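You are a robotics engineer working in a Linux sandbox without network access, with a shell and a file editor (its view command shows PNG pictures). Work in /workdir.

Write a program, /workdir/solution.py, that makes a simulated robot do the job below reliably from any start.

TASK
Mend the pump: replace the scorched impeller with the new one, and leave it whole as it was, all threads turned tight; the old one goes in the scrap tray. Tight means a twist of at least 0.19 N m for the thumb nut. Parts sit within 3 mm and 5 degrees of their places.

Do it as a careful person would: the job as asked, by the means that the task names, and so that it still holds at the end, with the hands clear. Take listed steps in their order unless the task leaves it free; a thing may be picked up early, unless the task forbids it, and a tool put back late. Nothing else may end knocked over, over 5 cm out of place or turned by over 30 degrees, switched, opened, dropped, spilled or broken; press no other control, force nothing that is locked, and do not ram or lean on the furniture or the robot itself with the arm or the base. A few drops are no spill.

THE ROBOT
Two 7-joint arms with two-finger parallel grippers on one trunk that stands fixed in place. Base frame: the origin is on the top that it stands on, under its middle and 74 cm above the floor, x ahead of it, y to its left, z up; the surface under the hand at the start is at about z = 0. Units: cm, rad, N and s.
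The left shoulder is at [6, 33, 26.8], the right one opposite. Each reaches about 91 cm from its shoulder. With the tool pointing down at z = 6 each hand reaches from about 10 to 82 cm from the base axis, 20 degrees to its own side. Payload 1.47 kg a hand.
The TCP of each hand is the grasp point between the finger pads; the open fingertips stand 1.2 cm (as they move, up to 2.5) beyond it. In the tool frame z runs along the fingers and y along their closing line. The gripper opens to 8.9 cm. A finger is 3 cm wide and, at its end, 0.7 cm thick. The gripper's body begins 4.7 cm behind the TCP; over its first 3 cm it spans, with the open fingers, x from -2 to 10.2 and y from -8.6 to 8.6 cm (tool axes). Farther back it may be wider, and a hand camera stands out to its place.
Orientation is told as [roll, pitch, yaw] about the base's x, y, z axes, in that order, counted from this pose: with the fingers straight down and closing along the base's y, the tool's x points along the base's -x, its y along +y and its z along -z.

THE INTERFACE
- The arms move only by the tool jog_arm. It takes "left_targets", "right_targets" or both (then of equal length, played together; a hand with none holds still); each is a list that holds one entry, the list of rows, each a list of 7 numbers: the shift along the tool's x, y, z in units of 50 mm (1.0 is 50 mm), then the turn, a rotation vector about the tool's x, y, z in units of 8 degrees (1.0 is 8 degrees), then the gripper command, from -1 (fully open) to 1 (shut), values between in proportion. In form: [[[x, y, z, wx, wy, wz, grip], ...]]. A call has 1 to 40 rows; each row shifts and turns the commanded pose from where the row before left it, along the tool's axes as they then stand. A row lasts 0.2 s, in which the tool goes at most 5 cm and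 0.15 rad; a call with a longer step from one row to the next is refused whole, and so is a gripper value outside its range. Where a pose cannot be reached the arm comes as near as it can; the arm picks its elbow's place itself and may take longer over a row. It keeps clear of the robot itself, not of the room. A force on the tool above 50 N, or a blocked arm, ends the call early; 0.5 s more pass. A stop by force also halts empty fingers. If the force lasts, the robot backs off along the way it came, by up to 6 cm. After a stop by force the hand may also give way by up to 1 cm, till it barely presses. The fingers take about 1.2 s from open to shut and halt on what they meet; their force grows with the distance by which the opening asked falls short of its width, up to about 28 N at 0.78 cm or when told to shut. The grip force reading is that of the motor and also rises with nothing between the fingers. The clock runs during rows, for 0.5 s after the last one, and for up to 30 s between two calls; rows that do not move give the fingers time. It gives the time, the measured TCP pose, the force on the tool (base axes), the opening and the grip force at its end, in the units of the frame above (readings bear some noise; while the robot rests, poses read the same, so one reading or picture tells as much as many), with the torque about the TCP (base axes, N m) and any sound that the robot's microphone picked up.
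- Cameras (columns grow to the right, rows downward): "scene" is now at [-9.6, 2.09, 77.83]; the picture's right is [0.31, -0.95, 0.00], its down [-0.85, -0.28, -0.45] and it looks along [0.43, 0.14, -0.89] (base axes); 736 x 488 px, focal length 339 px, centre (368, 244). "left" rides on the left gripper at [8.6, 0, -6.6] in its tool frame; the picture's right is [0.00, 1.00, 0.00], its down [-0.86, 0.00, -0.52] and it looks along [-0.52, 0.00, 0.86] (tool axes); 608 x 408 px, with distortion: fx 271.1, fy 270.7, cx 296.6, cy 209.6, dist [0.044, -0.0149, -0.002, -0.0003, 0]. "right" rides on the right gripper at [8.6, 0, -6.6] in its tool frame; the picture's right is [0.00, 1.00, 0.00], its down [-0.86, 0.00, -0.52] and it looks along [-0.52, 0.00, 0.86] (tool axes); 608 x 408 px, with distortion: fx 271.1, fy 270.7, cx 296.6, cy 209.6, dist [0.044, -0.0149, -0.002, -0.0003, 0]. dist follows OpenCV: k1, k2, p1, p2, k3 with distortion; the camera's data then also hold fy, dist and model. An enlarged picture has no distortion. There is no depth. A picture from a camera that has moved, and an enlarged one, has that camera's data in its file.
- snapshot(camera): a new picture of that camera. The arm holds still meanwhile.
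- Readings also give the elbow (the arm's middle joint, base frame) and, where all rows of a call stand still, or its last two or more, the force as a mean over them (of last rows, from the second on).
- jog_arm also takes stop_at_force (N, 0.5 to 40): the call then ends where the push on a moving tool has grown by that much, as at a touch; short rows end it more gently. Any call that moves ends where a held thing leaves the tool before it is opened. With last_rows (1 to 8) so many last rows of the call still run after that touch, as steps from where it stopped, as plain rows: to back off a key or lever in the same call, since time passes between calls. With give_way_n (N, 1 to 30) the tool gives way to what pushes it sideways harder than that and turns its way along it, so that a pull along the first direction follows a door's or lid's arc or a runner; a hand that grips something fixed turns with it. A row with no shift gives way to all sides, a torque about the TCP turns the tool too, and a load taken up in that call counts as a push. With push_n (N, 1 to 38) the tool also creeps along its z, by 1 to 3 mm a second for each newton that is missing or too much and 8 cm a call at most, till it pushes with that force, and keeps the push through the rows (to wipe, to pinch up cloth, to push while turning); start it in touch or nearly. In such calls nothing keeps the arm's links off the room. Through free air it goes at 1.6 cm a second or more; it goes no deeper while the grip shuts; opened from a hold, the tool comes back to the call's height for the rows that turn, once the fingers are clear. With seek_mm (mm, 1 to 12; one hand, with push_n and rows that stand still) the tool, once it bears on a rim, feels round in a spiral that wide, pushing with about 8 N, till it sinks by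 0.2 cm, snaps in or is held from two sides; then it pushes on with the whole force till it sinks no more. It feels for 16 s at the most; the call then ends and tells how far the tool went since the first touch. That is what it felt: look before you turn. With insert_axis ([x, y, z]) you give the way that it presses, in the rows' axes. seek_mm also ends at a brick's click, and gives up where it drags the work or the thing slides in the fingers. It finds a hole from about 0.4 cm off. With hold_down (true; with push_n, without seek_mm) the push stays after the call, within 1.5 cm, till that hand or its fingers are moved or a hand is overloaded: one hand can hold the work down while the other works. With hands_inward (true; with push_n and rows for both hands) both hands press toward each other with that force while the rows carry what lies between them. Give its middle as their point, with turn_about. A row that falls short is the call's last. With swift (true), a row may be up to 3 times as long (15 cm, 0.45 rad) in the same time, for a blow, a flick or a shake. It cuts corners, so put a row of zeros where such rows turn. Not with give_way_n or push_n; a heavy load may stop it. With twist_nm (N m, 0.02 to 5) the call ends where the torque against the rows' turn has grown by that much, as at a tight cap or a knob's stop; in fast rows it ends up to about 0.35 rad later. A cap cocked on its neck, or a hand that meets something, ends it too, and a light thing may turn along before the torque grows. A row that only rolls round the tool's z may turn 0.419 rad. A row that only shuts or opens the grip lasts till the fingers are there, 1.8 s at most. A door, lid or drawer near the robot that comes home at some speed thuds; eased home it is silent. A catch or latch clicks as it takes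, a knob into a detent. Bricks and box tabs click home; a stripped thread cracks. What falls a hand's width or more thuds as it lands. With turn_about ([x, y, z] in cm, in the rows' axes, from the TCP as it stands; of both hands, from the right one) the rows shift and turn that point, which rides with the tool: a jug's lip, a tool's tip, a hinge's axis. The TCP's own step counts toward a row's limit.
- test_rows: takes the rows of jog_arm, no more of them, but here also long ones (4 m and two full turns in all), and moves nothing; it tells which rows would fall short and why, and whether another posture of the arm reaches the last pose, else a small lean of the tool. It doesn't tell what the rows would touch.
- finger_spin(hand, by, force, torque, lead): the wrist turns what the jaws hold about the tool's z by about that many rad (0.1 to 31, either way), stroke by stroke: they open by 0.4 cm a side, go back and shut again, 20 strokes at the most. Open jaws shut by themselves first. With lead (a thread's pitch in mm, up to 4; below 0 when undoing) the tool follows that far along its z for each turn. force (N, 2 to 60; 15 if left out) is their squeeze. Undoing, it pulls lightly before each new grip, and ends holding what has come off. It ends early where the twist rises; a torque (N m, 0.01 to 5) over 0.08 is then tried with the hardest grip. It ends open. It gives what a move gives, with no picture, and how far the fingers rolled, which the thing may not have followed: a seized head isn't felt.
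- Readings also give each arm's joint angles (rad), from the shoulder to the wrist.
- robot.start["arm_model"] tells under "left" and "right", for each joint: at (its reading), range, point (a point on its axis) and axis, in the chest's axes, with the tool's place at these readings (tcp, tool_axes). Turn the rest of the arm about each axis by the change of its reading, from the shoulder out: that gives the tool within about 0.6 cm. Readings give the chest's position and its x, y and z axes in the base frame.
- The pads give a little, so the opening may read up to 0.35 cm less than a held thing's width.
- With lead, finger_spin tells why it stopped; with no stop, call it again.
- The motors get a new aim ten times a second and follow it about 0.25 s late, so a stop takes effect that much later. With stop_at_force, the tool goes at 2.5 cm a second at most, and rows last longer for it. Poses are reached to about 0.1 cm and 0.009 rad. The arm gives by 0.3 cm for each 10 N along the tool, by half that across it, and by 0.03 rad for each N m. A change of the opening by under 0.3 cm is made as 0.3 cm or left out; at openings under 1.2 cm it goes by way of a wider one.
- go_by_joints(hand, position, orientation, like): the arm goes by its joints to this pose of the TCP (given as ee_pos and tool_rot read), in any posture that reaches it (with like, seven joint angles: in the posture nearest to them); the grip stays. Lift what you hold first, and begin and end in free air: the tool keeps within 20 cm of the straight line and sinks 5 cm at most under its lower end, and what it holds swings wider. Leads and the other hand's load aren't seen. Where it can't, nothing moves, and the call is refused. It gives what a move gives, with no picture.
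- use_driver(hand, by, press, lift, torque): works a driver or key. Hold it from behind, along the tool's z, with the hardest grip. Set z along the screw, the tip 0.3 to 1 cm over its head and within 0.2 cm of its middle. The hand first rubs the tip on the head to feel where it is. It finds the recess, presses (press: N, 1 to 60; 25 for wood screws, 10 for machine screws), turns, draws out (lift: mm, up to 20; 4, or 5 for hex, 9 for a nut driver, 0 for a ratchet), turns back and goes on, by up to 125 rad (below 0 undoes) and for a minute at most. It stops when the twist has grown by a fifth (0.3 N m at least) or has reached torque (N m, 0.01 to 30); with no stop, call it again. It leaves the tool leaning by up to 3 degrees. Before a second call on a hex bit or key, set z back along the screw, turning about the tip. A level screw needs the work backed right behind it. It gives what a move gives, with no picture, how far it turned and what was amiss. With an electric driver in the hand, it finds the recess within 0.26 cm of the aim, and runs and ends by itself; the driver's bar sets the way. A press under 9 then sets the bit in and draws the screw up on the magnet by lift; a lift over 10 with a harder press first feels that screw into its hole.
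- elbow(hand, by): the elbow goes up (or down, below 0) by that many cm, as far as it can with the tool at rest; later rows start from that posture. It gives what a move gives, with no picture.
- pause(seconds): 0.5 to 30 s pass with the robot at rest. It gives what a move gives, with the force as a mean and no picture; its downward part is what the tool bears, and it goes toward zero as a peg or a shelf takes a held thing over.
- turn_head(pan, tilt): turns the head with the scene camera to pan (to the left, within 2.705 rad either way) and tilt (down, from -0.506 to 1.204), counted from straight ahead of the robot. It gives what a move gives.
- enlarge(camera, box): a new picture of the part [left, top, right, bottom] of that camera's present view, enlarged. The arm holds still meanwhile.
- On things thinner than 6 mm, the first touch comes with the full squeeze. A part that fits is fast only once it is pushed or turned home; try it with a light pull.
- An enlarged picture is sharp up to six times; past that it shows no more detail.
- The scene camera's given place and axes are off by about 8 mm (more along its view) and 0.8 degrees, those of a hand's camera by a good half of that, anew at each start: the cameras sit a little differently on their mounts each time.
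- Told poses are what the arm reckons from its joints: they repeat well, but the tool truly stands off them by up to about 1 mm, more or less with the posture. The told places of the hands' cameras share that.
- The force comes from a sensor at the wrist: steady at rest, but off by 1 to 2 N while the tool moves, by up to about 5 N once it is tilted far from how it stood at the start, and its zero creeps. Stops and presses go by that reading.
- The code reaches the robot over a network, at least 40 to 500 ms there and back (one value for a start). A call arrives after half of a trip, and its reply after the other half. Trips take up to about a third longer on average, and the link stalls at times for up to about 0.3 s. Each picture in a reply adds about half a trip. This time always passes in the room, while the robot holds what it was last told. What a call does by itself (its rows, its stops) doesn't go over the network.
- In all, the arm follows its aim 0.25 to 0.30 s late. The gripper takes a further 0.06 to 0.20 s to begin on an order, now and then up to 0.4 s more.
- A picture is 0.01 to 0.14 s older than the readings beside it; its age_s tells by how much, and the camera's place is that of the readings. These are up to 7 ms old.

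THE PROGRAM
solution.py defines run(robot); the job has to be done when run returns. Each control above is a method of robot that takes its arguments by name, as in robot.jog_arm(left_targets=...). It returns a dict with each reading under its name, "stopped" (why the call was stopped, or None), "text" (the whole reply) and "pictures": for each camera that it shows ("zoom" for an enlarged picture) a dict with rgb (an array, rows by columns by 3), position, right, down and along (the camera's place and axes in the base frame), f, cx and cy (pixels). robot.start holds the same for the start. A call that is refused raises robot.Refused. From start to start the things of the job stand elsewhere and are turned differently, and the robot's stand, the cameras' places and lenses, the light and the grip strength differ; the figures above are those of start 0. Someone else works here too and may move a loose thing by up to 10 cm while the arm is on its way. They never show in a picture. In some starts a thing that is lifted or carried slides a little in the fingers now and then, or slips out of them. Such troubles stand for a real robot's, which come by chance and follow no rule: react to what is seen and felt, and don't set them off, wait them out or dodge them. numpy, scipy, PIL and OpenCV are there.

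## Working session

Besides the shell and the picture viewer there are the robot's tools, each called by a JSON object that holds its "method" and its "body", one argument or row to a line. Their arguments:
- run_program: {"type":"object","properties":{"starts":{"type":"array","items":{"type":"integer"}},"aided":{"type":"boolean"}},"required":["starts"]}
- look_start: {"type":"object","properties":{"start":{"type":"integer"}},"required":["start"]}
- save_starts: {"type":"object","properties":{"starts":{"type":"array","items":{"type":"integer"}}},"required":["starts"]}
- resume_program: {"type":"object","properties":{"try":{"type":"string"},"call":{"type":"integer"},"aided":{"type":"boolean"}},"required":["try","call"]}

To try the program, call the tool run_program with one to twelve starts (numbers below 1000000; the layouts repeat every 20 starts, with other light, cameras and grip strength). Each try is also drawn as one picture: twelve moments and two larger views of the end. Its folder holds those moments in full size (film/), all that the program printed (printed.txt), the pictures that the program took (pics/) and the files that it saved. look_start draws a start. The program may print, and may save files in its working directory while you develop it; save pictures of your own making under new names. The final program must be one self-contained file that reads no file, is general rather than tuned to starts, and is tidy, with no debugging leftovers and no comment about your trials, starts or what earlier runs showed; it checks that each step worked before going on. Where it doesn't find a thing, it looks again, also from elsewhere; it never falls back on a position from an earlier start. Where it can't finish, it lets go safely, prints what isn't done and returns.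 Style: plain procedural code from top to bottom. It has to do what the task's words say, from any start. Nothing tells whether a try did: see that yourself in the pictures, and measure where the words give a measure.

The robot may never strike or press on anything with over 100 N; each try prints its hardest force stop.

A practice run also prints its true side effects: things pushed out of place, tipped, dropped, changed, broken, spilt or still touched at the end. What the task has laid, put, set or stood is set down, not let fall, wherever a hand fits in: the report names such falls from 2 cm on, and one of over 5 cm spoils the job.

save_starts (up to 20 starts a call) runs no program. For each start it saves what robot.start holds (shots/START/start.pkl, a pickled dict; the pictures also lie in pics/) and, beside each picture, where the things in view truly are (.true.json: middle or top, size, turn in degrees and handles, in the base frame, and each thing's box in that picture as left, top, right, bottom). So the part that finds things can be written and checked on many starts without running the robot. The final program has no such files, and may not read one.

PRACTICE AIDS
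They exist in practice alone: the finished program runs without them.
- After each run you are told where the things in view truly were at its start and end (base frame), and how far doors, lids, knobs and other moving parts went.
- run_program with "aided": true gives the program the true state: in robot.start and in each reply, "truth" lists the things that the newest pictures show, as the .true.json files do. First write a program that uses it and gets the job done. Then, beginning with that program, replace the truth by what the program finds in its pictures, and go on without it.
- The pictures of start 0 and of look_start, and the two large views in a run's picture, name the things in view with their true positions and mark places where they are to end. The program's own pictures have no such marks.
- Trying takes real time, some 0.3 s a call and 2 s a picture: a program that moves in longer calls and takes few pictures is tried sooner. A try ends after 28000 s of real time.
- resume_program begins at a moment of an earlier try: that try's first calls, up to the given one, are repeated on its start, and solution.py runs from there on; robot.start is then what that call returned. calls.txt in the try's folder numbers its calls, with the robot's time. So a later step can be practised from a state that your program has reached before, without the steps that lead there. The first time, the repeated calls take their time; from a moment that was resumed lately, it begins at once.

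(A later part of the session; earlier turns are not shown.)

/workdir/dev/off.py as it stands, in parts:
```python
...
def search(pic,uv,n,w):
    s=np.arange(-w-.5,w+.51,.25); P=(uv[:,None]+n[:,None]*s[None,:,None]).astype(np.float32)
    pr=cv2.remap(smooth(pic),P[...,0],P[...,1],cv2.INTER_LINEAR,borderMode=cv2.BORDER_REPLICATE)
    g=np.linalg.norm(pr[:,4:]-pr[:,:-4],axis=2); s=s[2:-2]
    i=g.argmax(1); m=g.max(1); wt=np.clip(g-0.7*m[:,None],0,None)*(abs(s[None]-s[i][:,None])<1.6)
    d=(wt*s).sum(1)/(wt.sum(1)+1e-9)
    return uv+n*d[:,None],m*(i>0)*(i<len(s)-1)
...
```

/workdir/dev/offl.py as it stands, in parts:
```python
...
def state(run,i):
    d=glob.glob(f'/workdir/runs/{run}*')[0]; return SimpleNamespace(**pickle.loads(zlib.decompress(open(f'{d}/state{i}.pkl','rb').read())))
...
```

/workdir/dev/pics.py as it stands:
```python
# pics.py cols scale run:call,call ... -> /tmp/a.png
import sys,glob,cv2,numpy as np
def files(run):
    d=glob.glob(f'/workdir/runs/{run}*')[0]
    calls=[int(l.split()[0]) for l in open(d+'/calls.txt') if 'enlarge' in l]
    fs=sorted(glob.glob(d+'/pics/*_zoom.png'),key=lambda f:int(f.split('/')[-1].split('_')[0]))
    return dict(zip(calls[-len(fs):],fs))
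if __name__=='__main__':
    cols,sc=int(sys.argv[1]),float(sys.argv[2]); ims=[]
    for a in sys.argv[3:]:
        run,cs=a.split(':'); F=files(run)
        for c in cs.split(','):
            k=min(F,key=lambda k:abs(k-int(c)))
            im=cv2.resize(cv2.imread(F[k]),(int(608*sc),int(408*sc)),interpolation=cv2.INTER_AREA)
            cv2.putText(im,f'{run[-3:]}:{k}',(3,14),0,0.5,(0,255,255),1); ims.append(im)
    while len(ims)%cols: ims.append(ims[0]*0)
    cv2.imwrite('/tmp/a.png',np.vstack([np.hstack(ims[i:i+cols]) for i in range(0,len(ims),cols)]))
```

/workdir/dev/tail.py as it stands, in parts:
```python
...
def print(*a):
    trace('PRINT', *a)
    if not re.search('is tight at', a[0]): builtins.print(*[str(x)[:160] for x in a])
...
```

```bash
cd /workdir; for s in 402 407 409 411; do echo == $s; dev/L 038_start$s | grep -E "SLIP|FOUND|STOP|TEXT" | grep -v "out of reach" | sed -E 's/width.*//; s/^\[([0-9]+) [0-9]+s\]/\1/' | cut -c1-110 | paste -sd' ' | sed 's/ \([0-9]* SLIP\)/\n\1/g'; done
```

```text
== 402
79 TEXT heard: thud
79 SLIP at [ 31.5 -11.25 19.8 ]  88 FOUND first nut bench [34.77 -7.17 1.22] 90
319 SLIP at [20.66 -4.33 18.7 ]  333 FOUND new impeller bench [ 10.57 -19.81 1.05] 180
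543 SLIP at [16.69 -7.33 18.35]  548 FOUND new impeller bench [17.07 -7.52 0. ] 0 580 TEXT heard: thud
580 SLIP at [37.5 13.03 16.95]  589 FOUND thrust bush bench [47.31 16.43 0. ] 0 601 TEXT heard: thud
601 SLIP at [37.41 12.83 17.05]  629 FOUND thrust bush bench [37.26 26.64 0. ] 0
661 SLIP at [ 42.4 -19.98 18.46]  666 FOUND cover bench [ 42.84 -18.47 0. ] 0
678 SLIP at [ 41.56 -12.19 18.57]  687 FOUND cover bench [ 43.74 -15.11 0. ] 0
804 SLIP at [ 25.2 -15.49 16.75]  813 FOUND third nut bench [ 29.15 -19.58 0.7 ] 180
== 407
277 SLIP at [21.45 -6.39 18.85]  286 FOUND new impeller bench [30.98 -0.3 1.05] 180
338 SLIP at [31.61 -0.48 18.7 ]  347 FOUND new impeller bench [41.74 2.94 1.05] 180 419 TEXT heard: thud
419 SLIP at [27.68 7.41 16.95]  428 FOUND thrust bush bench [31.41 4.62 0. ] 0
461 SLIP at [ 30.38 -11.07 18.9 ]  470 FOUND cover bench [ 34.42 -19.44 0. ] 0
481 SLIP at [ 34.4 -19.44 8.1 ]  486 FOUND cover bench [ 34.3 -19.52 0. ] 0
== 409
61 SLIP at [26.24 12.67 14.44]  66 FOUND first nut pump [26.24 12.67 9.6 ] 0 155 STOP stopped in row 4 (right hand): the held thing left the tool; the commanded pose is now the measured o
155 SLIP at [25.55 3.67 16.57]  160 FOUND second nut pump [25.45 3.71 9.6 ] 0
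252 SLIP at [38.87 -6.03 23. ]  261 FOUND cover bench [38.66 2.65 0. ] 0 275 TEXT heard: thud
275 SLIP at [ 43.07 -21.39 18.4 ]  284 FOUND cover bench [ 43.14 -17.23 0. ] 0 313 TEXT heard: thud
313 SLIP at [ 40.34 -17.81 12.26]  322 FOUND thrust bush bench [40.81 -9.35 0. ] 0 335 TEXT heard: thud
335 SLIP at [21.74 6.57 16.05]  344 FOUND thrust bush bench [26.24 -0.22 0. ] 0 372 TEXT heard: thud
372 SLIP at [30.56 20.57 18.17]  382 FOUND old impeller bench [30.61 33.98 2.42] 73 418 TEXT heard: thud
418 SLIP at [34.29 40.44 18.17]  423 FOUND old impeller bench [34.6 37.64 0.4 ] 0
438 SLIP at [-45.97 42.22 41.39]  439 TEXT heard: thud
== 411
213 TEXT heard: thud, thud
213 SLIP at [29.21 -1.09 23. ]  222 FOUND third nut bench [35.08 -8.95 0.7 ] 180 290 TEXT heard: thud
290 SLIP at [ 31.91 -11.34 18.4 ]  299 FOUND cover bench [27.19 -2.99 0. ] 0 313 TEXT heard: thud
313 SLIP at [ 31.51 -27.74 11.05]  318 FOUND cover bench [ 32.71 -27.57 0. ] 0 364 TEXT heard: thud
364 SLIP at [23.25 22.3 18.17]  377 FOUND old impeller bench [40.68 34.12 1.05] 180
432 SLIP at [14.05 -9.09 7.87]  437 FOUND old impeller bench [14.06 -9.33 0. ] 0 463 STOP stopped in row 6 (left hand): the force on the tool passed its limit at 55 N (the readings are from a
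482 SLIP at [33.73 2.72 19.24]  491 FOUND new impeller bench [39.74 7.34 1.05] 180
545 SLIP at [ 33.85 -27.25 18.22]  550 FOUND new impeller bench [ 30.08 -25.13 2.42] 73
601 SLIP at [ 29.41 -17.99 16.35]  610 FOUND thrust bush bench [ 30.08 -21.41 0. ] 0
622 SLIP at [ 30.09 -21.35 16.2 ]  631 FOUND thrust bush bench [ 26.13 -22.06 0. ] 0
723 SLIP at [16.35 12.6 18.4 ]  735 FOUND first nut bench [19.48 18.24 1.22] 90 750 STOP stopped in row 5 (right hand): the arm was blocked (forearm on something outside); the commanded pose
```

```bash
cd /workdir; dev/L 038_start400 220 | grep -E "STOP|SLIP|approach|grip|TEXT|=====|PRINT" | grep -v "out of reach" | cut -c1-200 | head -30; echo; dev/L 038_start411 230 | sed -n '/^\[43[0-9]/,/^\[47[0-9]/p' | grep -v "sight\|shape"; dev/L 038_start411 200 | sed -n '/^\[72[0-9]/,/^\[77[0-9]/p' | grep -v "sight\|shape"; echo; dev/L 038_start409 200 | sed -n '/^\[41[0-9]/,/^\[44[0-9]/p'
```

```text
[0 0s] ===== 0 find the pump tests 0
[17 28s] ===== 1 take off the first nut tests 0
[38 42s] grip first nut None 2.56
[84 139s] ===== 2 take off the second nut tests 18
[105 152s] grip second nut None 2.56
[146 238s] SLIP at [20.1 -4.92 19.8 ] width 3.72
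[146 238s] PRINT The second nut has slipped out of the hand.
[226 399s] ===== 2 take off the second nut tests 57
[326 598s] approach left 432.98 0 0
[399 745s] approach right 219.64 12 0
[508 936s] approach right 234.62 12 0
[614 1128s] approach right 234.4 12 0
[702 1269s] approach left 433.0 0 0
[706 1276s] STOP stopped in row 1 (left hand): the force on the tool passed its limit at 50 N (the readings are from after the stop); the commanded pose is now the measured one
[706 1276s] grip second nut None 0.0
[806 1447s] approach left 225.7 -25 180
[809 1453s] grip second nut None 0.0
[936 1702s] approach left 57.57 0 0
[953 1758s] approach right 235.89 12 0
[1048 1910s] PRINT Stopped: the second nut was not found. Not done: take off the second thumb nut; take off the third thumb nut; take off the cover; take off the thrust bush; lay the old impeller in t

[431 768s] grip old impeller None 5.0
[432 769s] INJECT old impeller
[432 769s] SLIP at [14.05 -9.09 7.87] width 6.26
[432 769s] PRINT The old impeller has slipped out of the hand.
[437 773s] FOUND old impeller bench [14.06 -9.33 0. ] 0
[437 773s] ===== 6 lay the old impeller in the scrap tray tests 97
[442 779s] approach left 10.77 0 0
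[446 786s] grip old impeller None 4.96
[450 794s] tray left (array([30.09, 44.4 , 0.4 ]), (160.3195261826382), 0) 1.0
[453 801s] set down old impeller 0.01 2.46
[457 806s] ===== 7 fit the new impeller tests 100
[463 812s] STOP stopped in row 6 (left hand): the force on the tool passed its limit at 55 N (the readings are from after the stop); the commanded pose is now the measured one
[721 1200s] grip first nut None 2.55
[723 1205s] INJECT first nut
[723 1205s] SLIP at [16.35 12.6 18.4 ] width 3.77
[723 1205s] PRINT The first nut has slipped out of the hand.
[735 1213s] FOUND first nut bench [19.48 18.24 1.22] 90
[735 1213s] ===== 10 run the first nut down tests 171
[742 1228s] approach right 240 -25 90
[745 1234s] grip first nut None 2.48
[750 1246s] STOP stopped in row 5 (right hand): the arm was blocked (forearm on something outside); the commanded pose is now the measured one
[755 1257s] set down first nut -0.19 0.88
[764 1274s] approach right 396.58 0 0
[768 1279s] grip first nut None 2.55
[771 1286s] hold first nut [-0.05 0.03 0.03] 0.0 0.69

[411 670s] approach left 28.03 0 0
[412 670s] sight old impeller [32.82 25. 0.73 0. ] 0.9 0.9
[412 670s] sight old impeller down [33.6 25.42 -0.54 0. ] 0.57 0.94
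[415 677s] grip old impeller None 4.84
[418 683s] TEXT heard: thud
[418 683s] INJECT old impeller
[418 683s] SLIP at [34.29 40.44 18.17] width 6.09
[418 683s] PRINT The old impeller has slipped out of the hand.
[423 686s] sight old impeller [34.6 37.64 0.74 -0. ] 0.81 0.94
[423 686s] sight old impeller down [33.91 38.32 -0.69 0. ] 0.31 0.79
[423 686s] FOUND old impeller bench [34.6 37.64 0.4 ] 0
[423 686s] ===== 6 lay the old impeller in the scrap tray tests 94
[426 688s] sight old impeller [34.55 37.61 0.8 -0. ] 0.83 0.93
[426 688s] sight old impeller down [33.98 38.13 -1.41 0. ] 0.49 0.93
[428 692s] approach left 99.17 0 0
[429 692s] sight old impeller [34.34 37.81 0.65 -0. ] 0.88 0.94
[429 692s] sight old impeller down [34.29 38.02 0.4 0. ] 0.5 0.92
[432 699s] grip old impeller None 4.87
[436 704s] tray left (array([33.21, 44.61, 0.4 ]), (173.10604347113133), 0) 0.0
[438 713s] SLIP at [-45.97 42.22 41.39] width 3.92
[438 713s] PRINT The old impeller has slipped out of the hand.
[439 715s] TEXT heard: thud
[443 719s] sight old impeller [-45.42 44.68 -0.39 0. ] 0.07 1.0
```

```bash
cd /workdir; for s in 400 401 404 405 406 408 410; do dev/L 038_start$s | grep -E "SLIP" | tail -1; done; grep -h thud runs/037_start{201,307,314}/log.txt runs/035_start{201,314,209}/log.txt; dev/L 038_start404 | tail -14;  dev/L 038_start405 | tail -12
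```

```text
[146 238s] SLIP at [20.1 -4.92 19.8 ] width 3.72
[520 748s] SLIP at [27.32 -1.41 19.77] width 0.0
[103 164s] SLIP at [20.32 24.06 23. ] width 3.72
[259 404s] SLIP at [24.13 4.26 18.4 ] width 4.07
[239 442s] SLIP at [28.77 -2.9 18.4 ] width 4.03
[251 456s] SLIP at [31.23 5.45 18.4 ] width 4.03
[307 553s] SLIP at [21.45 -4.22 16.05] width 2.91
[145 235s] TEXT heard: thud
[423 848s] TEXT heard: thud
[145 235s] TEXT heard: thud
[246 416s] TEXT heard: thud
[362 645s] TEXT heard: thud
[382 670s] TEXT heard: thud
[129 188s] ===== 1 take off the first nut tests 26
[132 190s] sight first nut [23.51 27.26 -0. 0. ] 0.31 0.04
[132 190s] sight first nut down [24.07 27.39 0. 0. ] 0.26 0.07
[132 190s] shape 0.78 None
[136 192s] sight first nut [26.62 29.86 0. -0. ] 0.19 0.0
[136 192s] sight first nut down [26.68 29.37 0. 0. ] 0.07 0.0
[136 192s] shape 0.78 None
[140 194s] sight first nut [26.89 30.06 -0. -0. ] 0.1 0.0
[140 194s] sight first nut down [27.07 29.6 0. 0. ] 0.06 0.0
[140 194s] shape 0.78 None
[146 202s] sight first nut [23.14 28.97 0. -0. ] 0.56 0.72
[146 202s] sight first nut down [23.19 28.9 -0. -0. ] 0.42 0.72
[146 202s] shape 0.78 None
[148 209s] PRINT Stopped: no hand can get at the first nut. Not done: take off the first thumb nut; take off the second thumb nut; take off 
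[411 601s] approach right 403.76 0 0
[412 601s] sight cover [ 20.39 16.01 0. -101.16] 0.56 0.47
[415 604s] grip cover 6.15 0
[420 608s] sight cover [20.29 15.99 -0. 24.15] 0.54 0.62
[423 610s] approach right 403.74 0 0
[424 610s] sight cover [20.38 16.01 0. 24.17] 0.5 0.47
[427 613s] grip cover 6.36 0
[432 617s] sight cover [20.25 16.01 0. 24.38] 0.51 0.64
[435 619s] approach right 403.79 0 0
[436 619s] sight cover [ 20.4 15.97 0. -101. ] 0.55 0.47
[439 622s] grip cover 6.09 0
[441 624s] PRINT Stopped: the cover could not be picked up. Not done: take off the cover; take off the thrust bush; lay the old impeller in 
```

```bash
cd /workdir; sed -n '456,468p' runs/038_start411/calls.txt | cut -c1-200; sed -n '745,756p' runs/038_start411/calls.txt | cut -c1-200; dev/L 038_start411 200 | sed -n '/^\[457/,/^\[480/p'; dev/L 038_start400 | sed -n '/^\[69[0-9]/,/^\[706/p'; dev/L 038_start400 | sed -n '/^\[22[0-9]/,/^\[226/p';  dev/L 038_start400 | sed -n '/^\[80[0-9]/,/^\[809/p'; python dev/pics.py 4 0.6 038_start400:151,155,699,703,803,225 038_start411:456,465 038_start409:423,429,436 038_start405:412
```

```text
456 805.9 s jog_arm
457 806.1 s enlarge
458 806.5 s test_rows
459 809.1 s jog_arm
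460 809.3 s enlarge
461 809.9 s enlarge
462 810.3 s test_rows
463 812.4 s jog_arm
464 812.6 s enlarge
465 813.2 s enlarge
466 813.6 s test_rows
467 815.5 s jog_arm
468 815.7 s enlarge
745 1234.4 s jog_arm
746 1235.5 s jog_arm
747 1235.8 s enlarge
748 1236.5 s test_rows
749 1243.3 s jog_arm
750 1245.6 s jog_arm
751 1245.8 s test_rows
752 1246.1 s test_rows
753 1250.4 s jog_arm
754 1253.0 s jog_arm
755 1257.3 s jog_arm
756 1258.8 s jog_arm
[457 806s] ===== 7 fit the new impeller tests 100
[460 809s] sight new impeller [52.95 45.79 -1.05 0. ] 0.17 0.35
[460 809s] sight new impeller down [53.02 45.47 2.14 0. ] 0.15 0.46
[460 809s] shape 0.78 None
[463 812s] STOP stopped in row 6 (left hand): the force on the tool passed its limit at 55 N (the readings are from after the stop); the commanded pose is now the measured one
[464 812s] sight new impeller [59.3 48.09 -0.63 0. ] 0.14 0.26
[464 812s] sight new impeller down [59.52 48.68 -1.16 0. ] 0.13 0.49
[464 812s] shape 0.78 None
[468 816s] sight new impeller [50.82 43.4 -0.31 0. ] 0.03 0.14
[468 816s] sight new impeller down [52.69 45.26 -0.59 0. ] 0.13 0.49
[468 816s] shape 0.78 None
[473 830s] sight new impeller [33.69 2.62 0. 0. ] 0.96 1.0
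[473 830s] sight new impeller down [33.7 2.61 -0. 0. ] 0.49 1.0
[475 834s] approach right 292.13 0 0
[476 834s] sight new impeller [33.73 2.72 0. 0. ] 0.88 1.0
[476 834s] sight new impeller down [33.74 2.69 -0. 0. ] 0.44 1.0
[479 840s] grip new impeller None 4.96
[482 842s] INJECT new impeller
[482 842s] SLIP at [33.73 2.72 19.24] width 6.19
[482 842s] PRINT The new impeller has slipped out of the hand.
[487 846s] sight new impeller [33.54 1.73 0. 0. ] 0.04 0.0
[487 846s] sight new impeller down [35.46 1.58 0. 0. ] 0.03 0.0
[487 846s] shape 0.78 None
[491 849s] sight new impeller [39.55 7.6 -0. 0. ] 0.2 1.0
[491 849s] sight new impeller down [39.74 7.34 0. 0. ] 0.89 1.0
[491 849s] FOUND new impeller bench [39.74 7.34 1.05] 180
[491 849s] ===== 7 fit the new impeller tests 108
[494 851s] sight new impeller [39.76 7.34 -0. 0. ] 0.42 1.0
[494 851s] sight new impeller down [39.75 7.34 0. 0. ] 0.91 1.0
[496 856s] approach right 365.08 0 180
[499 864s] grip new impeller None 4.93
[505 878s] set down new impeller -0.7 1.04
[512 890s] sight new impeller [17.02 -9.67 -0. -0. ] 0.33 0.76
[512 890s] sight new impeller down [17.21 -9.66 0. 0. ] 0.17 0.81
[512 890s] shape 0.89 (180, 0, array([ 19.36, -10.77, 0.85]))
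[516 892s] sight new impeller [17.41 -9.82 -0. 0. ] 0.44 0.81
[516 892s] sight new impeller down [ 17.36 -10.75 -0. -0. ] 0.34 0.82
[516 892s] shape 0.88 (73, 335, array([ 18.44, -10.38, 2.42]))
[518 895s] approach right 335 0 73
[521 902s] grip new impeller None 4.79
[529 921s] set down new impeller -0.52 0.48
[536 936s] sight new impeller [ 33.81 -27.29 0. 0. ] 0.92 1.0
[536 936s] sight new impeller down [ 33.81 -27.3 -0. 0. ] 0.47 1.0
[538 939s] approach right 281.61 0 0
[539 939s] sight new impeller [ 33.85 -27.25 0. 0. ] 0.87 1.0
[539 939s] sight new impeller down [ 33.86 -27.27 -0. 0. ] 0.43 1.0
[542 945s] grip new impeller None 4.83
[545 948s] INJECT new impeller
[545 948s] SLIP at [ 33.85 -27.25 18.22] width 5.98
[545 948s] PRINT The new impeller has slipped out of the hand.
[550 952s] sight new impeller [ 32.5 -25.69 0. -0. ] 0.15 0.51
[550 952s] sight new impeller down [ 32.66 -25.72 -0. -0. ] 0.22 0.47
[550 952s] shape 0.89 (73, 315, array([ 30.08, -25.13, 2.42]))
[550 952s] FOUND new impeller bench [ 30.08 -25.13 2.42] 73
[550 952s] ===== 7 fit the new impeller tests 121
[553 954s] sight new impeller [ 29.38 -24.22 -0. -0. ] 0.42 0.76
[553 954s] sight new impeller down [ 29.57 -24.86 -0. 0. ] 0.4 0.9
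[553 954s] shape 0.88 (73, 315, array([ 30.06, -25.15, 2.42]))
[555 958s] approach right 315 0 73
[558 965s] grip new impeller None 4.83
[564 976s] set down new impeller 0.73 1.81
[571 988s] sight new impeller [15.81 -8.85 0. 0. ] 0.92 1.0
[571 988s] sight new impeller down [15.82 -8.86 0. 0. ] 0.49 1.0
[573 993s] approach right 382.88 0 0
[574 993s] sight new impeller [15.8 -8.84 0. -0. ] 0.86 1.0
[574 993s] sight new impeller down [15.82 -8.83 -0. 0. ] 0.47 1.0
[577 1000s] grip new impeller None 5.0
[581 1004s] hold new impeller [ 0.01 -0.07 -0.01] 0.0 0.86
[585 1021s] down new impeller (0, 0) [-0.06 0.01 0.08] [-0.7 0.6 0.1]
[589 1025s] sight new impeller [18.57 7.87 6.55 0. ] 0.81 1.0
[589 1025s] ===== 8 fit the thrust bush tests 127
[592 1029s] sight thrust bush [ 29.02 -20.75 -0. 0. ] 0.88 0.88
[594 1034s] approach right 268.02 0 0
[595 1034s] sight thrust bush [ 29.04 -20.64 -0. -0. ] 0.93 0.94
[598 1040s] grip thrust bush None 1.8
[601 1043s] INJECT thrust bush
[601 1043s] SLIP at [ 29.41 -17.99 16.35] width 2.99
[601 1043s] PRINT The thrust bush has slipped out of the hand.
[606 1047s] sight thrust bush [ 30.48 -19.95 0. -0. ] 0.16 0.14
[606 1047s] shape 0.78 None
[610 1049s] sight thrust bush [ 30.08 -21.41 -0. 0. ] 0.91 0.83
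[610 1049s] FOUND thrust bush bench [ 30.08 -21.41 0. ] 0
[610 1049s] ===== 8 fit the thrust bush tests 132
[613 1051s] sight thrust bush [ 30.07 -21.4 -0. -0. ] 0.92 0.86
[615 1054s] approach right 265.73 0 0
[616 1054s] sight thrust bush [ 30.09 -21.35 -0. 0. ] 0.94 0.94
[619 1059s] grip thrust bush None 1.8
[622 1062s] INJECT thrust bush
[622 1062s] SLIP at [ 30.09 -21.35 16.2 ] width 2.99
[622 1062s] PRINT The thrust bush has slipped out of the hand.
[627 1066s] sight thrust bush [ 27.83 -22.56 -0. 0. ] 0.16 0.0
[627 1066s] shape 0.78 None
[631 1068s] sight thrust bush [ 26.13 -22.06 0. 0. ] 0.91 0.83
[631 1068s] FOUND thrust bush bench [ 26.13 -22.06 0. ] 0
[631 1068s] ===== 8 fit the thrust bush tests 137
[634 1070s] sight thrust bush [ 26.13 -22.09 -0. 0. ] 0.9 0.81
[636 1073s] approach right 268.45 0 0
[637 1073s] sight thrust bush [ 26.16 -22.05 -0. -0. ] 0.94 0.94
[640 1079s] grip thrust bush None 1.8
[644 1084s] hold thrust bush [-0.1 -0.06 0.09] 0.0 0.83
[647 1090s] down thrust bush (0, 0) [0. 0.09 1.21] [-0.6 0.2 -0.2]
[648 1108s] seek 0.25 [ 0.11 -0.13 -0.2 ] [-0.1 -3.7 10.9]
[652 1113s] sight thrust bush [18.53 7.87 10.28 -0. ] 0.67 0.61
[652 1113s] ===== 9 fit the cover tests 140
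[655 1117s] TEXT right hand out of reach, approached as far as the arm can: row 14 (row 14: the arm would meet the other arm; short by 1.2 cm and 0.14 rad)
[656 1117s] sight cover [15.33 23.29 0. 73.91] 0.77 0.61
[679 1135s] approach right 260.59 12 0
[680 1135s] sight cover [15.27 23.33 -0. 74.04] 0.8 0.53
[683 1141s] grip cover None 2.92
[689 1154s] set down cover 0.01 2.51
[692 1156s] sight cover [32.94 -1.95 0. 42.08] 0.74 0.53
[695 1159s] sight cover [32.97 -1.93 0. 42.7 ] 0.71 0.57
[698 1165s] approach right 379.04 0 0
[699 1165s] sight cover [32.97 -1.99 0. 41.91] 0.73 0.56
[702 1171s] grip cover None 2.92
[705 1175s] hold cover [-0.01 -0.09 -0.02] 0.27 0.74
[708 1184s] down cover (0, 0) [-0.03 -0.03 0.01] [-0.5 0.5 -2.7]
[712 1188s] sight cover [18.5 7.8 9. -0.11] 0.72 0.6
[712 1188s] ===== 10 run the first nut down tests 166
[715 1191s] sight first nut [30.34 23.15 0. 0. ] 0.67 1.0
[715 1191s] sight first nut down [30.83 22.84 0. 0. ] 0.31 0.82
[715 1191s] shape 0.94 (0, 0, array([30.33, 23.19, 2.6 ]))
[717 1194s] approach right 336.56 0 0
[718 1194s] sight first nut [30.3 23.26 -0. -0. ] 0.69 1.0
[718 1194s] sight first nut down [29.02 23.89 -0. -0. ] 0.49 0.81
[718 1194s] shape 0.94 (0, 0, array([30.28, 23.25, 2.6 ]))
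[721 1200s] grip first nut None 2.55
[723 1205s] INJECT first nut
[723 1205s] SLIP at [16.35 12.6 18.4 ] width 3.77
[723 1205s] PRINT The first nut has slipped out of the hand.
[728 1209s] sight first nut [16.79 13.28 9.6 0. ] 0.54 0.0
[731 1211s] sight first nut [15.68 10.17 0. -0. ] 0.5 0.0
[731 1211s] sight first nut down [14.3 13.83 0. 0. ] 0.51 0.0
[731 1211s] shape 0.78 None
[735 1213s] sight first nut [19.65 18.58 -0. -0. ] 0.52 0.99
[735 1213s] sight first nut down [19.8 17.07 -0. -0. ] 0.43 0.32
[735 1213s] shape 0.89 (90, 240, array([19.48, 18.24, 1.22]))
[735 1213s] FOUND first nut bench [19.48 18.24 1.22] 90
[735 1213s] ===== 10 run the first nut down tests 171
[738 1215s] sight first nut [19.57 18.7 0. -0. ] 0.54 1.0
[738 1215s] sight first nut down [19.4 18.13 -0. 0. ] 0.51 0.97
[738 1215s] shape 0.89 (90, 240, array([19.46, 18.25, 1.22]))
[742 1228s] approach right 240 -25 90
[745 1234s] grip first nut None 2.48
[750 1246s] STOP stopped in row 5 (right hand): the arm was blocked (forearm on something outside); the commanded pose is now the measured one
[755 1257s] set down first nut -0.19 0.88
[762 1269s] sight first nut [16.38 -9.03 0. -0. ] 0.73 1.0
[762 1269s] sight first nut down [16.86 -9.31 0. 0. ] 0.39 0.85
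[764 1274s] approach right 396.58 0 0
[765 1274s] sight first nut [16.36 -9.01 0. -0. ] 0.69 1.0
[765 1274s] sight first nut down [15.19 -9.87 -0. -0. ] 0.42 0.82
[765 1274s] shape 0.94 (0, 0, array([16.36, -9.02, 2.6 ]))
[768 1279s] grip first nut None 2.55
[771 1286s] hold first nut [-0.05 0.03 0.03] 0.0 0.69
[774 1293s] down first nut (0, 0) [0.02 0.07 0.02] [-1.1 0.4 -0.3]
[807 1377s] snug True 0.12
[807 1377s] ===== 11 run the second nut down tests 178
[810 1380s] sight second nut [ 24.62 -10.64 0. 0. ] 0.62 1.0
[810 1380s] sight second nut down [ 25.19 -10.64 0. -0. ] 0.33 0.82
[810 1380s] shape 0.93 (0, 0, array([ 24.59, -10.62, 2.6 ]))
[812 1382s] approach right 365.21 0 0
[813 1382s] sight second nut [ 24.53 -10.54 0. -0. ] 0.62 1.0
[813 1382s] sight second nut down [ 23.11 -10.7 -0. 0. ] 0.46 0.81
[813 1382s] shape 0.94 (0, 0, array([ 24.52, -10.56, 2.6 ]))
[816 1389s] grip second nut None 2.48
[819 1394s] hold second nut [-0.07 -0.01 -0. ] -0.0 0.79
[821 1400s] down second nut (0, 0) [0.04 0.06 0.04] [-0.7 0.1 0.2]
[849 1479s] snug True 0.12
[849 1479s] ===== 12 run the third nut down tests 180
[852 1482s] sight third nut [ 31.35 -14.08 0. 0. ] 0.69 1.0
[852 1482s] sight third nut down [ 31.93 -14.07 0. -0. ] 0.38 0.85
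[852 1482s] shape 0.94 (0, 0, array([ 31.34, -14.05, 2.6 ]))
[854 1484s] approach right 366.74 0 0
[855 1484s] sight third nut [ 31.31 -14.05 0. 0. ] 0.67 1.0
[855 1484s] sight third nut down [ 29.87 -14.18 -0. 0. ] 0.4 0.78
[855 1484s] shape 0.95 (0, 0, array([ 31.3 , -13.98, 2.6 ]))
[858 1490s] grip third nut None 2.55
[861 1496s] hold third nut [ 0.1 -0.03 -0.17] 0.0 0.77
[864 1503s] down third nut (0, 0) [0.08 0.09 0.24] [-0.6 -0.2 0.5]
[894 1586s] snug True 0.12
[894 1586s] ===== 13 tighten the first nut tests 182
[898 1596s] grip first nut None 2.52
[903 1602s] PRINT The first nut is tight at 0.29 N m.
[903 1602s] ===== 14 tighten the second nut tests 182
[907 1610s] grip second nut None 2.55
[916 1620s] PRINT The second nut is tight at 0.32 N m.
[916 1620s] ===== 15 tighten the third nut tests 182
[920 1628s] grip third nut None 2.55
[931 1640s] PRINT The third nut is tight at 0.28 N m.
[931 1640s] PRINT The pump is mended and the old impeller lies in the scrap tray.
[694 1250s] TEXT right hand out of reach, approached as far as the arm can: row 9 (row 9: the arm is stretched; short by 1.0 cm and 0.087 ra
[695 1250s] sight second nut [30.31 31.82 0.4 0. ] 0.44 0.97
[695 1250s] sight second nut down [30.76 32.02 0.4 0. ] 0.34 0.88
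[695 1250s] shape 0.78 None
[696 1251s] TEXT right hand out of reach, approached as far as the arm can: row 1 (row 1: the arm is stretched; short by 0.4 cm and 0.0 rad)
[700 1260s] sight second nut [ 0.39 57.33 -1.03 0. ] 0.52 0.79
[700 1260s] sight second nut down [ 0.1 57.34 -0.34 0. ] 0.4 0.65
[700 1260s] shape 0.78 None
[702 1269s] approach left 433.0 0 0
[703 1269s] sight second nut [ 0.04 56.36 1.03 0. ] 0.52 0.88
[703 1269s] sight second nut down [ 0.25 56.72 -1.15 0. ] 0.42 0.96
[703 1269s] shape 0.78 None
[706 1276s] STOP stopped in row 1 (left hand): the force on the tool passed its limit at 50 N (the readings are from after the stop); the co
[220 382s] TEXT right hand out of reach, approached as far as the arm can: row 22 (row 22: the arm is stretched; short by 3.2 cm and 0.087 r
[226 399s] sight second nut [30.36 32.64 -1.46 -0. ] 0.58 1.0
[226 399s] sight second nut down [30.53 32.27 1.04 0. ] 0.47 0.79
[226 399s] shape 0.78 None
[226 399s] FOUND second nut bench [30.36 32.64 0.4 ] 0
[226 399s] ===== 2 take off the second nut tests 57
[806 1447s] approach left 225.7 -25 180
[809 1453s] grip second nut None 0.0
```

View /tmp/a.png

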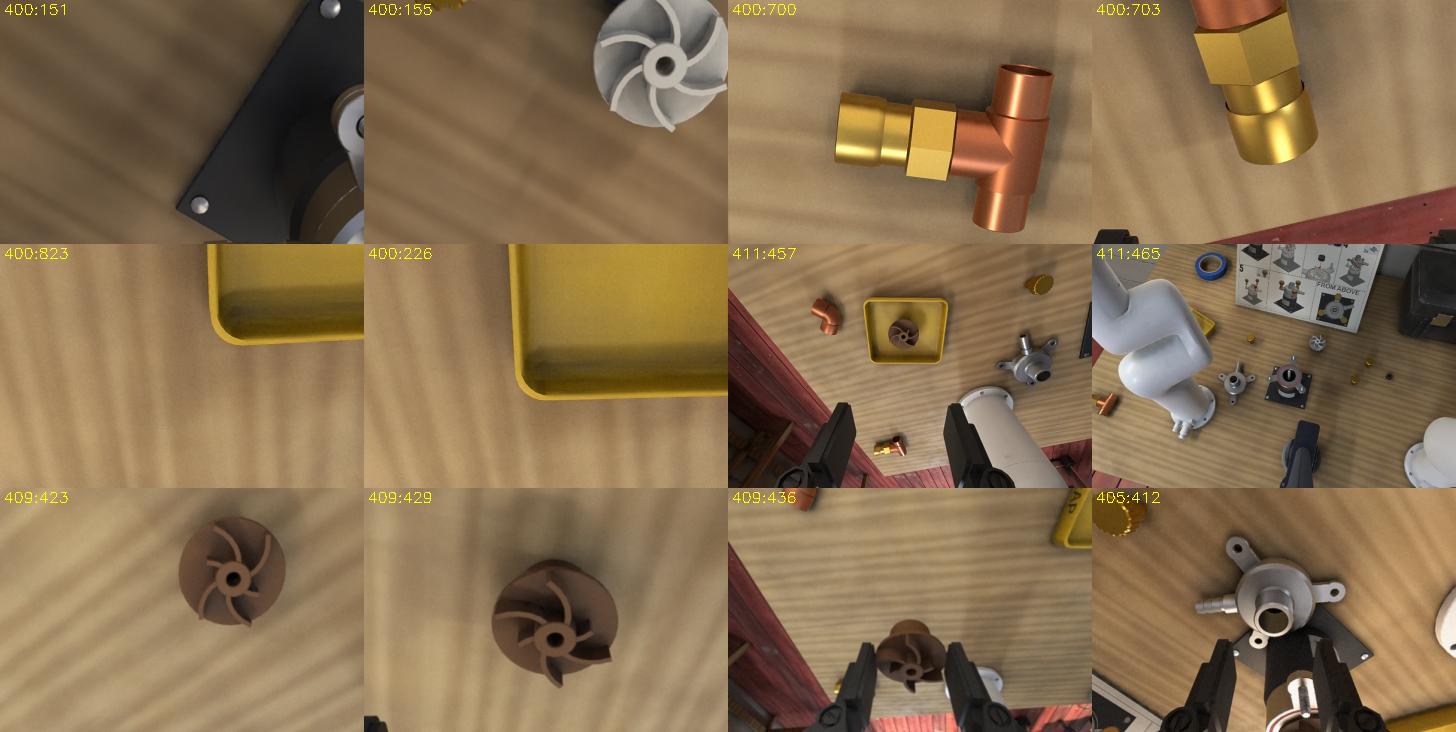

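```bash
cd /workdir; dev/L 038_start409 150 | sed -n '/^\[372/,/^\[411/p' | grep -v "sight\|shape"; python - <<'E'
import glob,re,collections
import numpy as np
rows=collections.defaultdict(list)
for f in glob.glob('/workdir/runs/03[78]*/log.txt'):
    L=open(f).read().split('\n')
    for i,l in enumerate(L):
        m=re.search(r'sight (\w+ thumb nut|thrust bush|\w+ impeller|cover)  \[(.*?)\] ([\d.]+) ([\d.]+)',l)
        if not m: continue
        z=float(m.group(2).split()[2])
        if z>4 or float(m.group(4))<0.25: continue
        sh=[x for x in L[i+1:i+3] if 'shape' in x and x.split()[0]==l.split()[0]]
        k='none' if not sh else 'None' if 'None' in sh[0] else 'up' if '(0,' in sh[0] else 'tip'
        rows[m.group(1).split()[-1],k].append(float(m.group(3)))
for k in sorted(rows): print(k,len(rows[k]),np.percentile(rows[k],[0,5,50,90,97,100]).round(2))
E
python dev/pics.py 4 0.6 038_start409:381,385,395,403,408 038_start411:460,464,747
```

```text
[372 580s] TEXT heard: thud
[372 580s] INJECT old impeller
[372 580s] SLIP at [30.56 20.57 18.17] width 6.09
[372 580s] PRINT The old impeller has slipped out of the hand.
[381 588s] TEXT right hand out of reach, approached as far as the arm can: row 13 (row 13: the arm is stretched; short by 0.4 cm and 0.052 rad)
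[382 588s] FOUND old impeller bench [30.61 33.98 2.42] 73
[382 588s] ===== 6 lay the old impeller in the scrap tray tests 87
[383 591s] TEXT right hand out of reach, approached as far as the arm can: row 6 (row 6: the arm is stretched; short by 2.3 cm and 0.017 rad)
[391 613s] approach left 180 0 73
[394 624s] grip old impeller None 5.13
[400 636s] set down old impeller 0.72 1.9
[411 670s] approach left 28.03 0 0
('bush', 'None') 20 [0.11 0.11 0.42 0.49 0.54 0.57]
('bush', 'none') 63 [0.83 0.84 0.94 0.97 0.98 0.98]
('cover', 'none') 140 [0.07 0.18 0.73 0.91 0.92 0.93]
('impeller', 'None') 36 [0.03 0.07 0.31 0.46 0.47 0.49]
('impeller', 'none') 78 [0.17 0.21 0.89 0.92 0.95 0.97]
('impeller', 'tip') 13 [0.15 0.2  0.35 0.43 0.44 0.44]
('nut', 'None') 134 [0.23 0.27 0.4  0.5  0.56 0.62]
('nut', 'none') 47 [0.5  0.64 0.73 0.81 0.83 0.9 ]
('nut', 'tip') 13 [0.21 0.22 0.42 0.54 0.54 0.54]
('nut', 'up') 95 [0.48 0.56 0.65 0.69 0.69 0.69]
```

View /tmp/a.png

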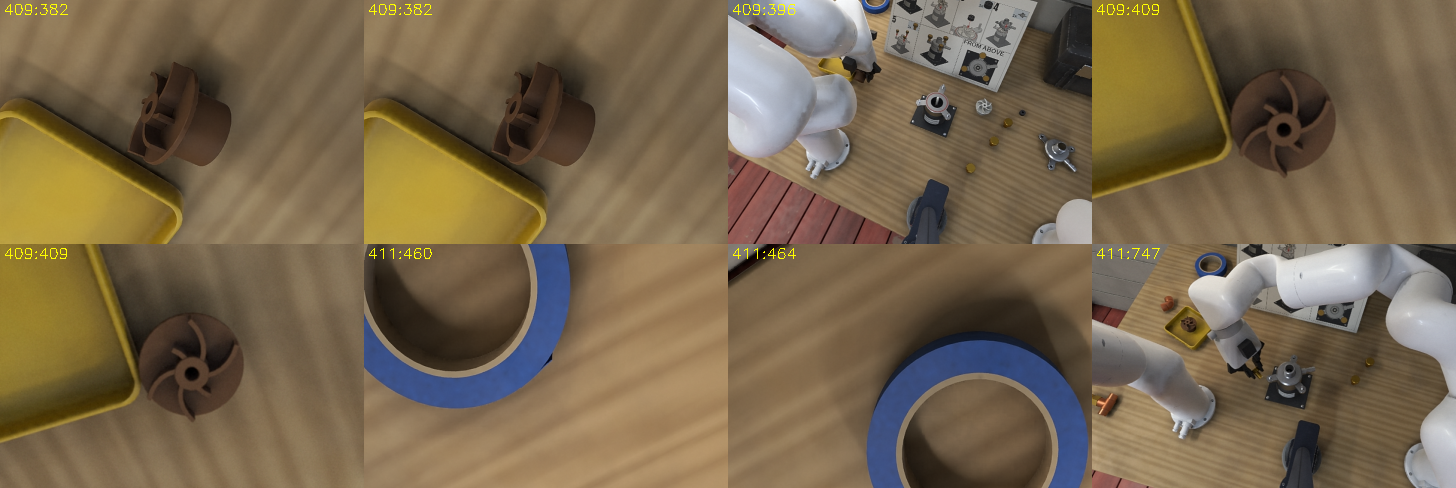

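```bash
cd /workdir; cat > /tmp/t.py <<'E'
exec(open('/workdir/dev/offl.py').read())
F=files('038_start406'); 
job=state('038_start406',4)
print(job.pump.place,[n.home for n in job.nuts], sorted(F)[:12], [k for k in sorted(F) if 235<k<300])
E
python /tmp/t.py; python dev/pics.py 3 0.8 038_start406:8,10,244,248 038_start410:312 038_start408:256
```

```text
[23.48  2.94  0.  ] [array([21.3 ,  7.66,  9.6 ]), array([20.47, -1.3 ,  9.6 ]), array([28.68,  2.92,  9.6 ])] [4, 6, 8, 10, 12, 14, 16, 17, 45, 88, 95, 155] [237, 244, 245, 251, 252, 258, 259, 262, 268, 274, 280, 286, 289, 292, 299]
```

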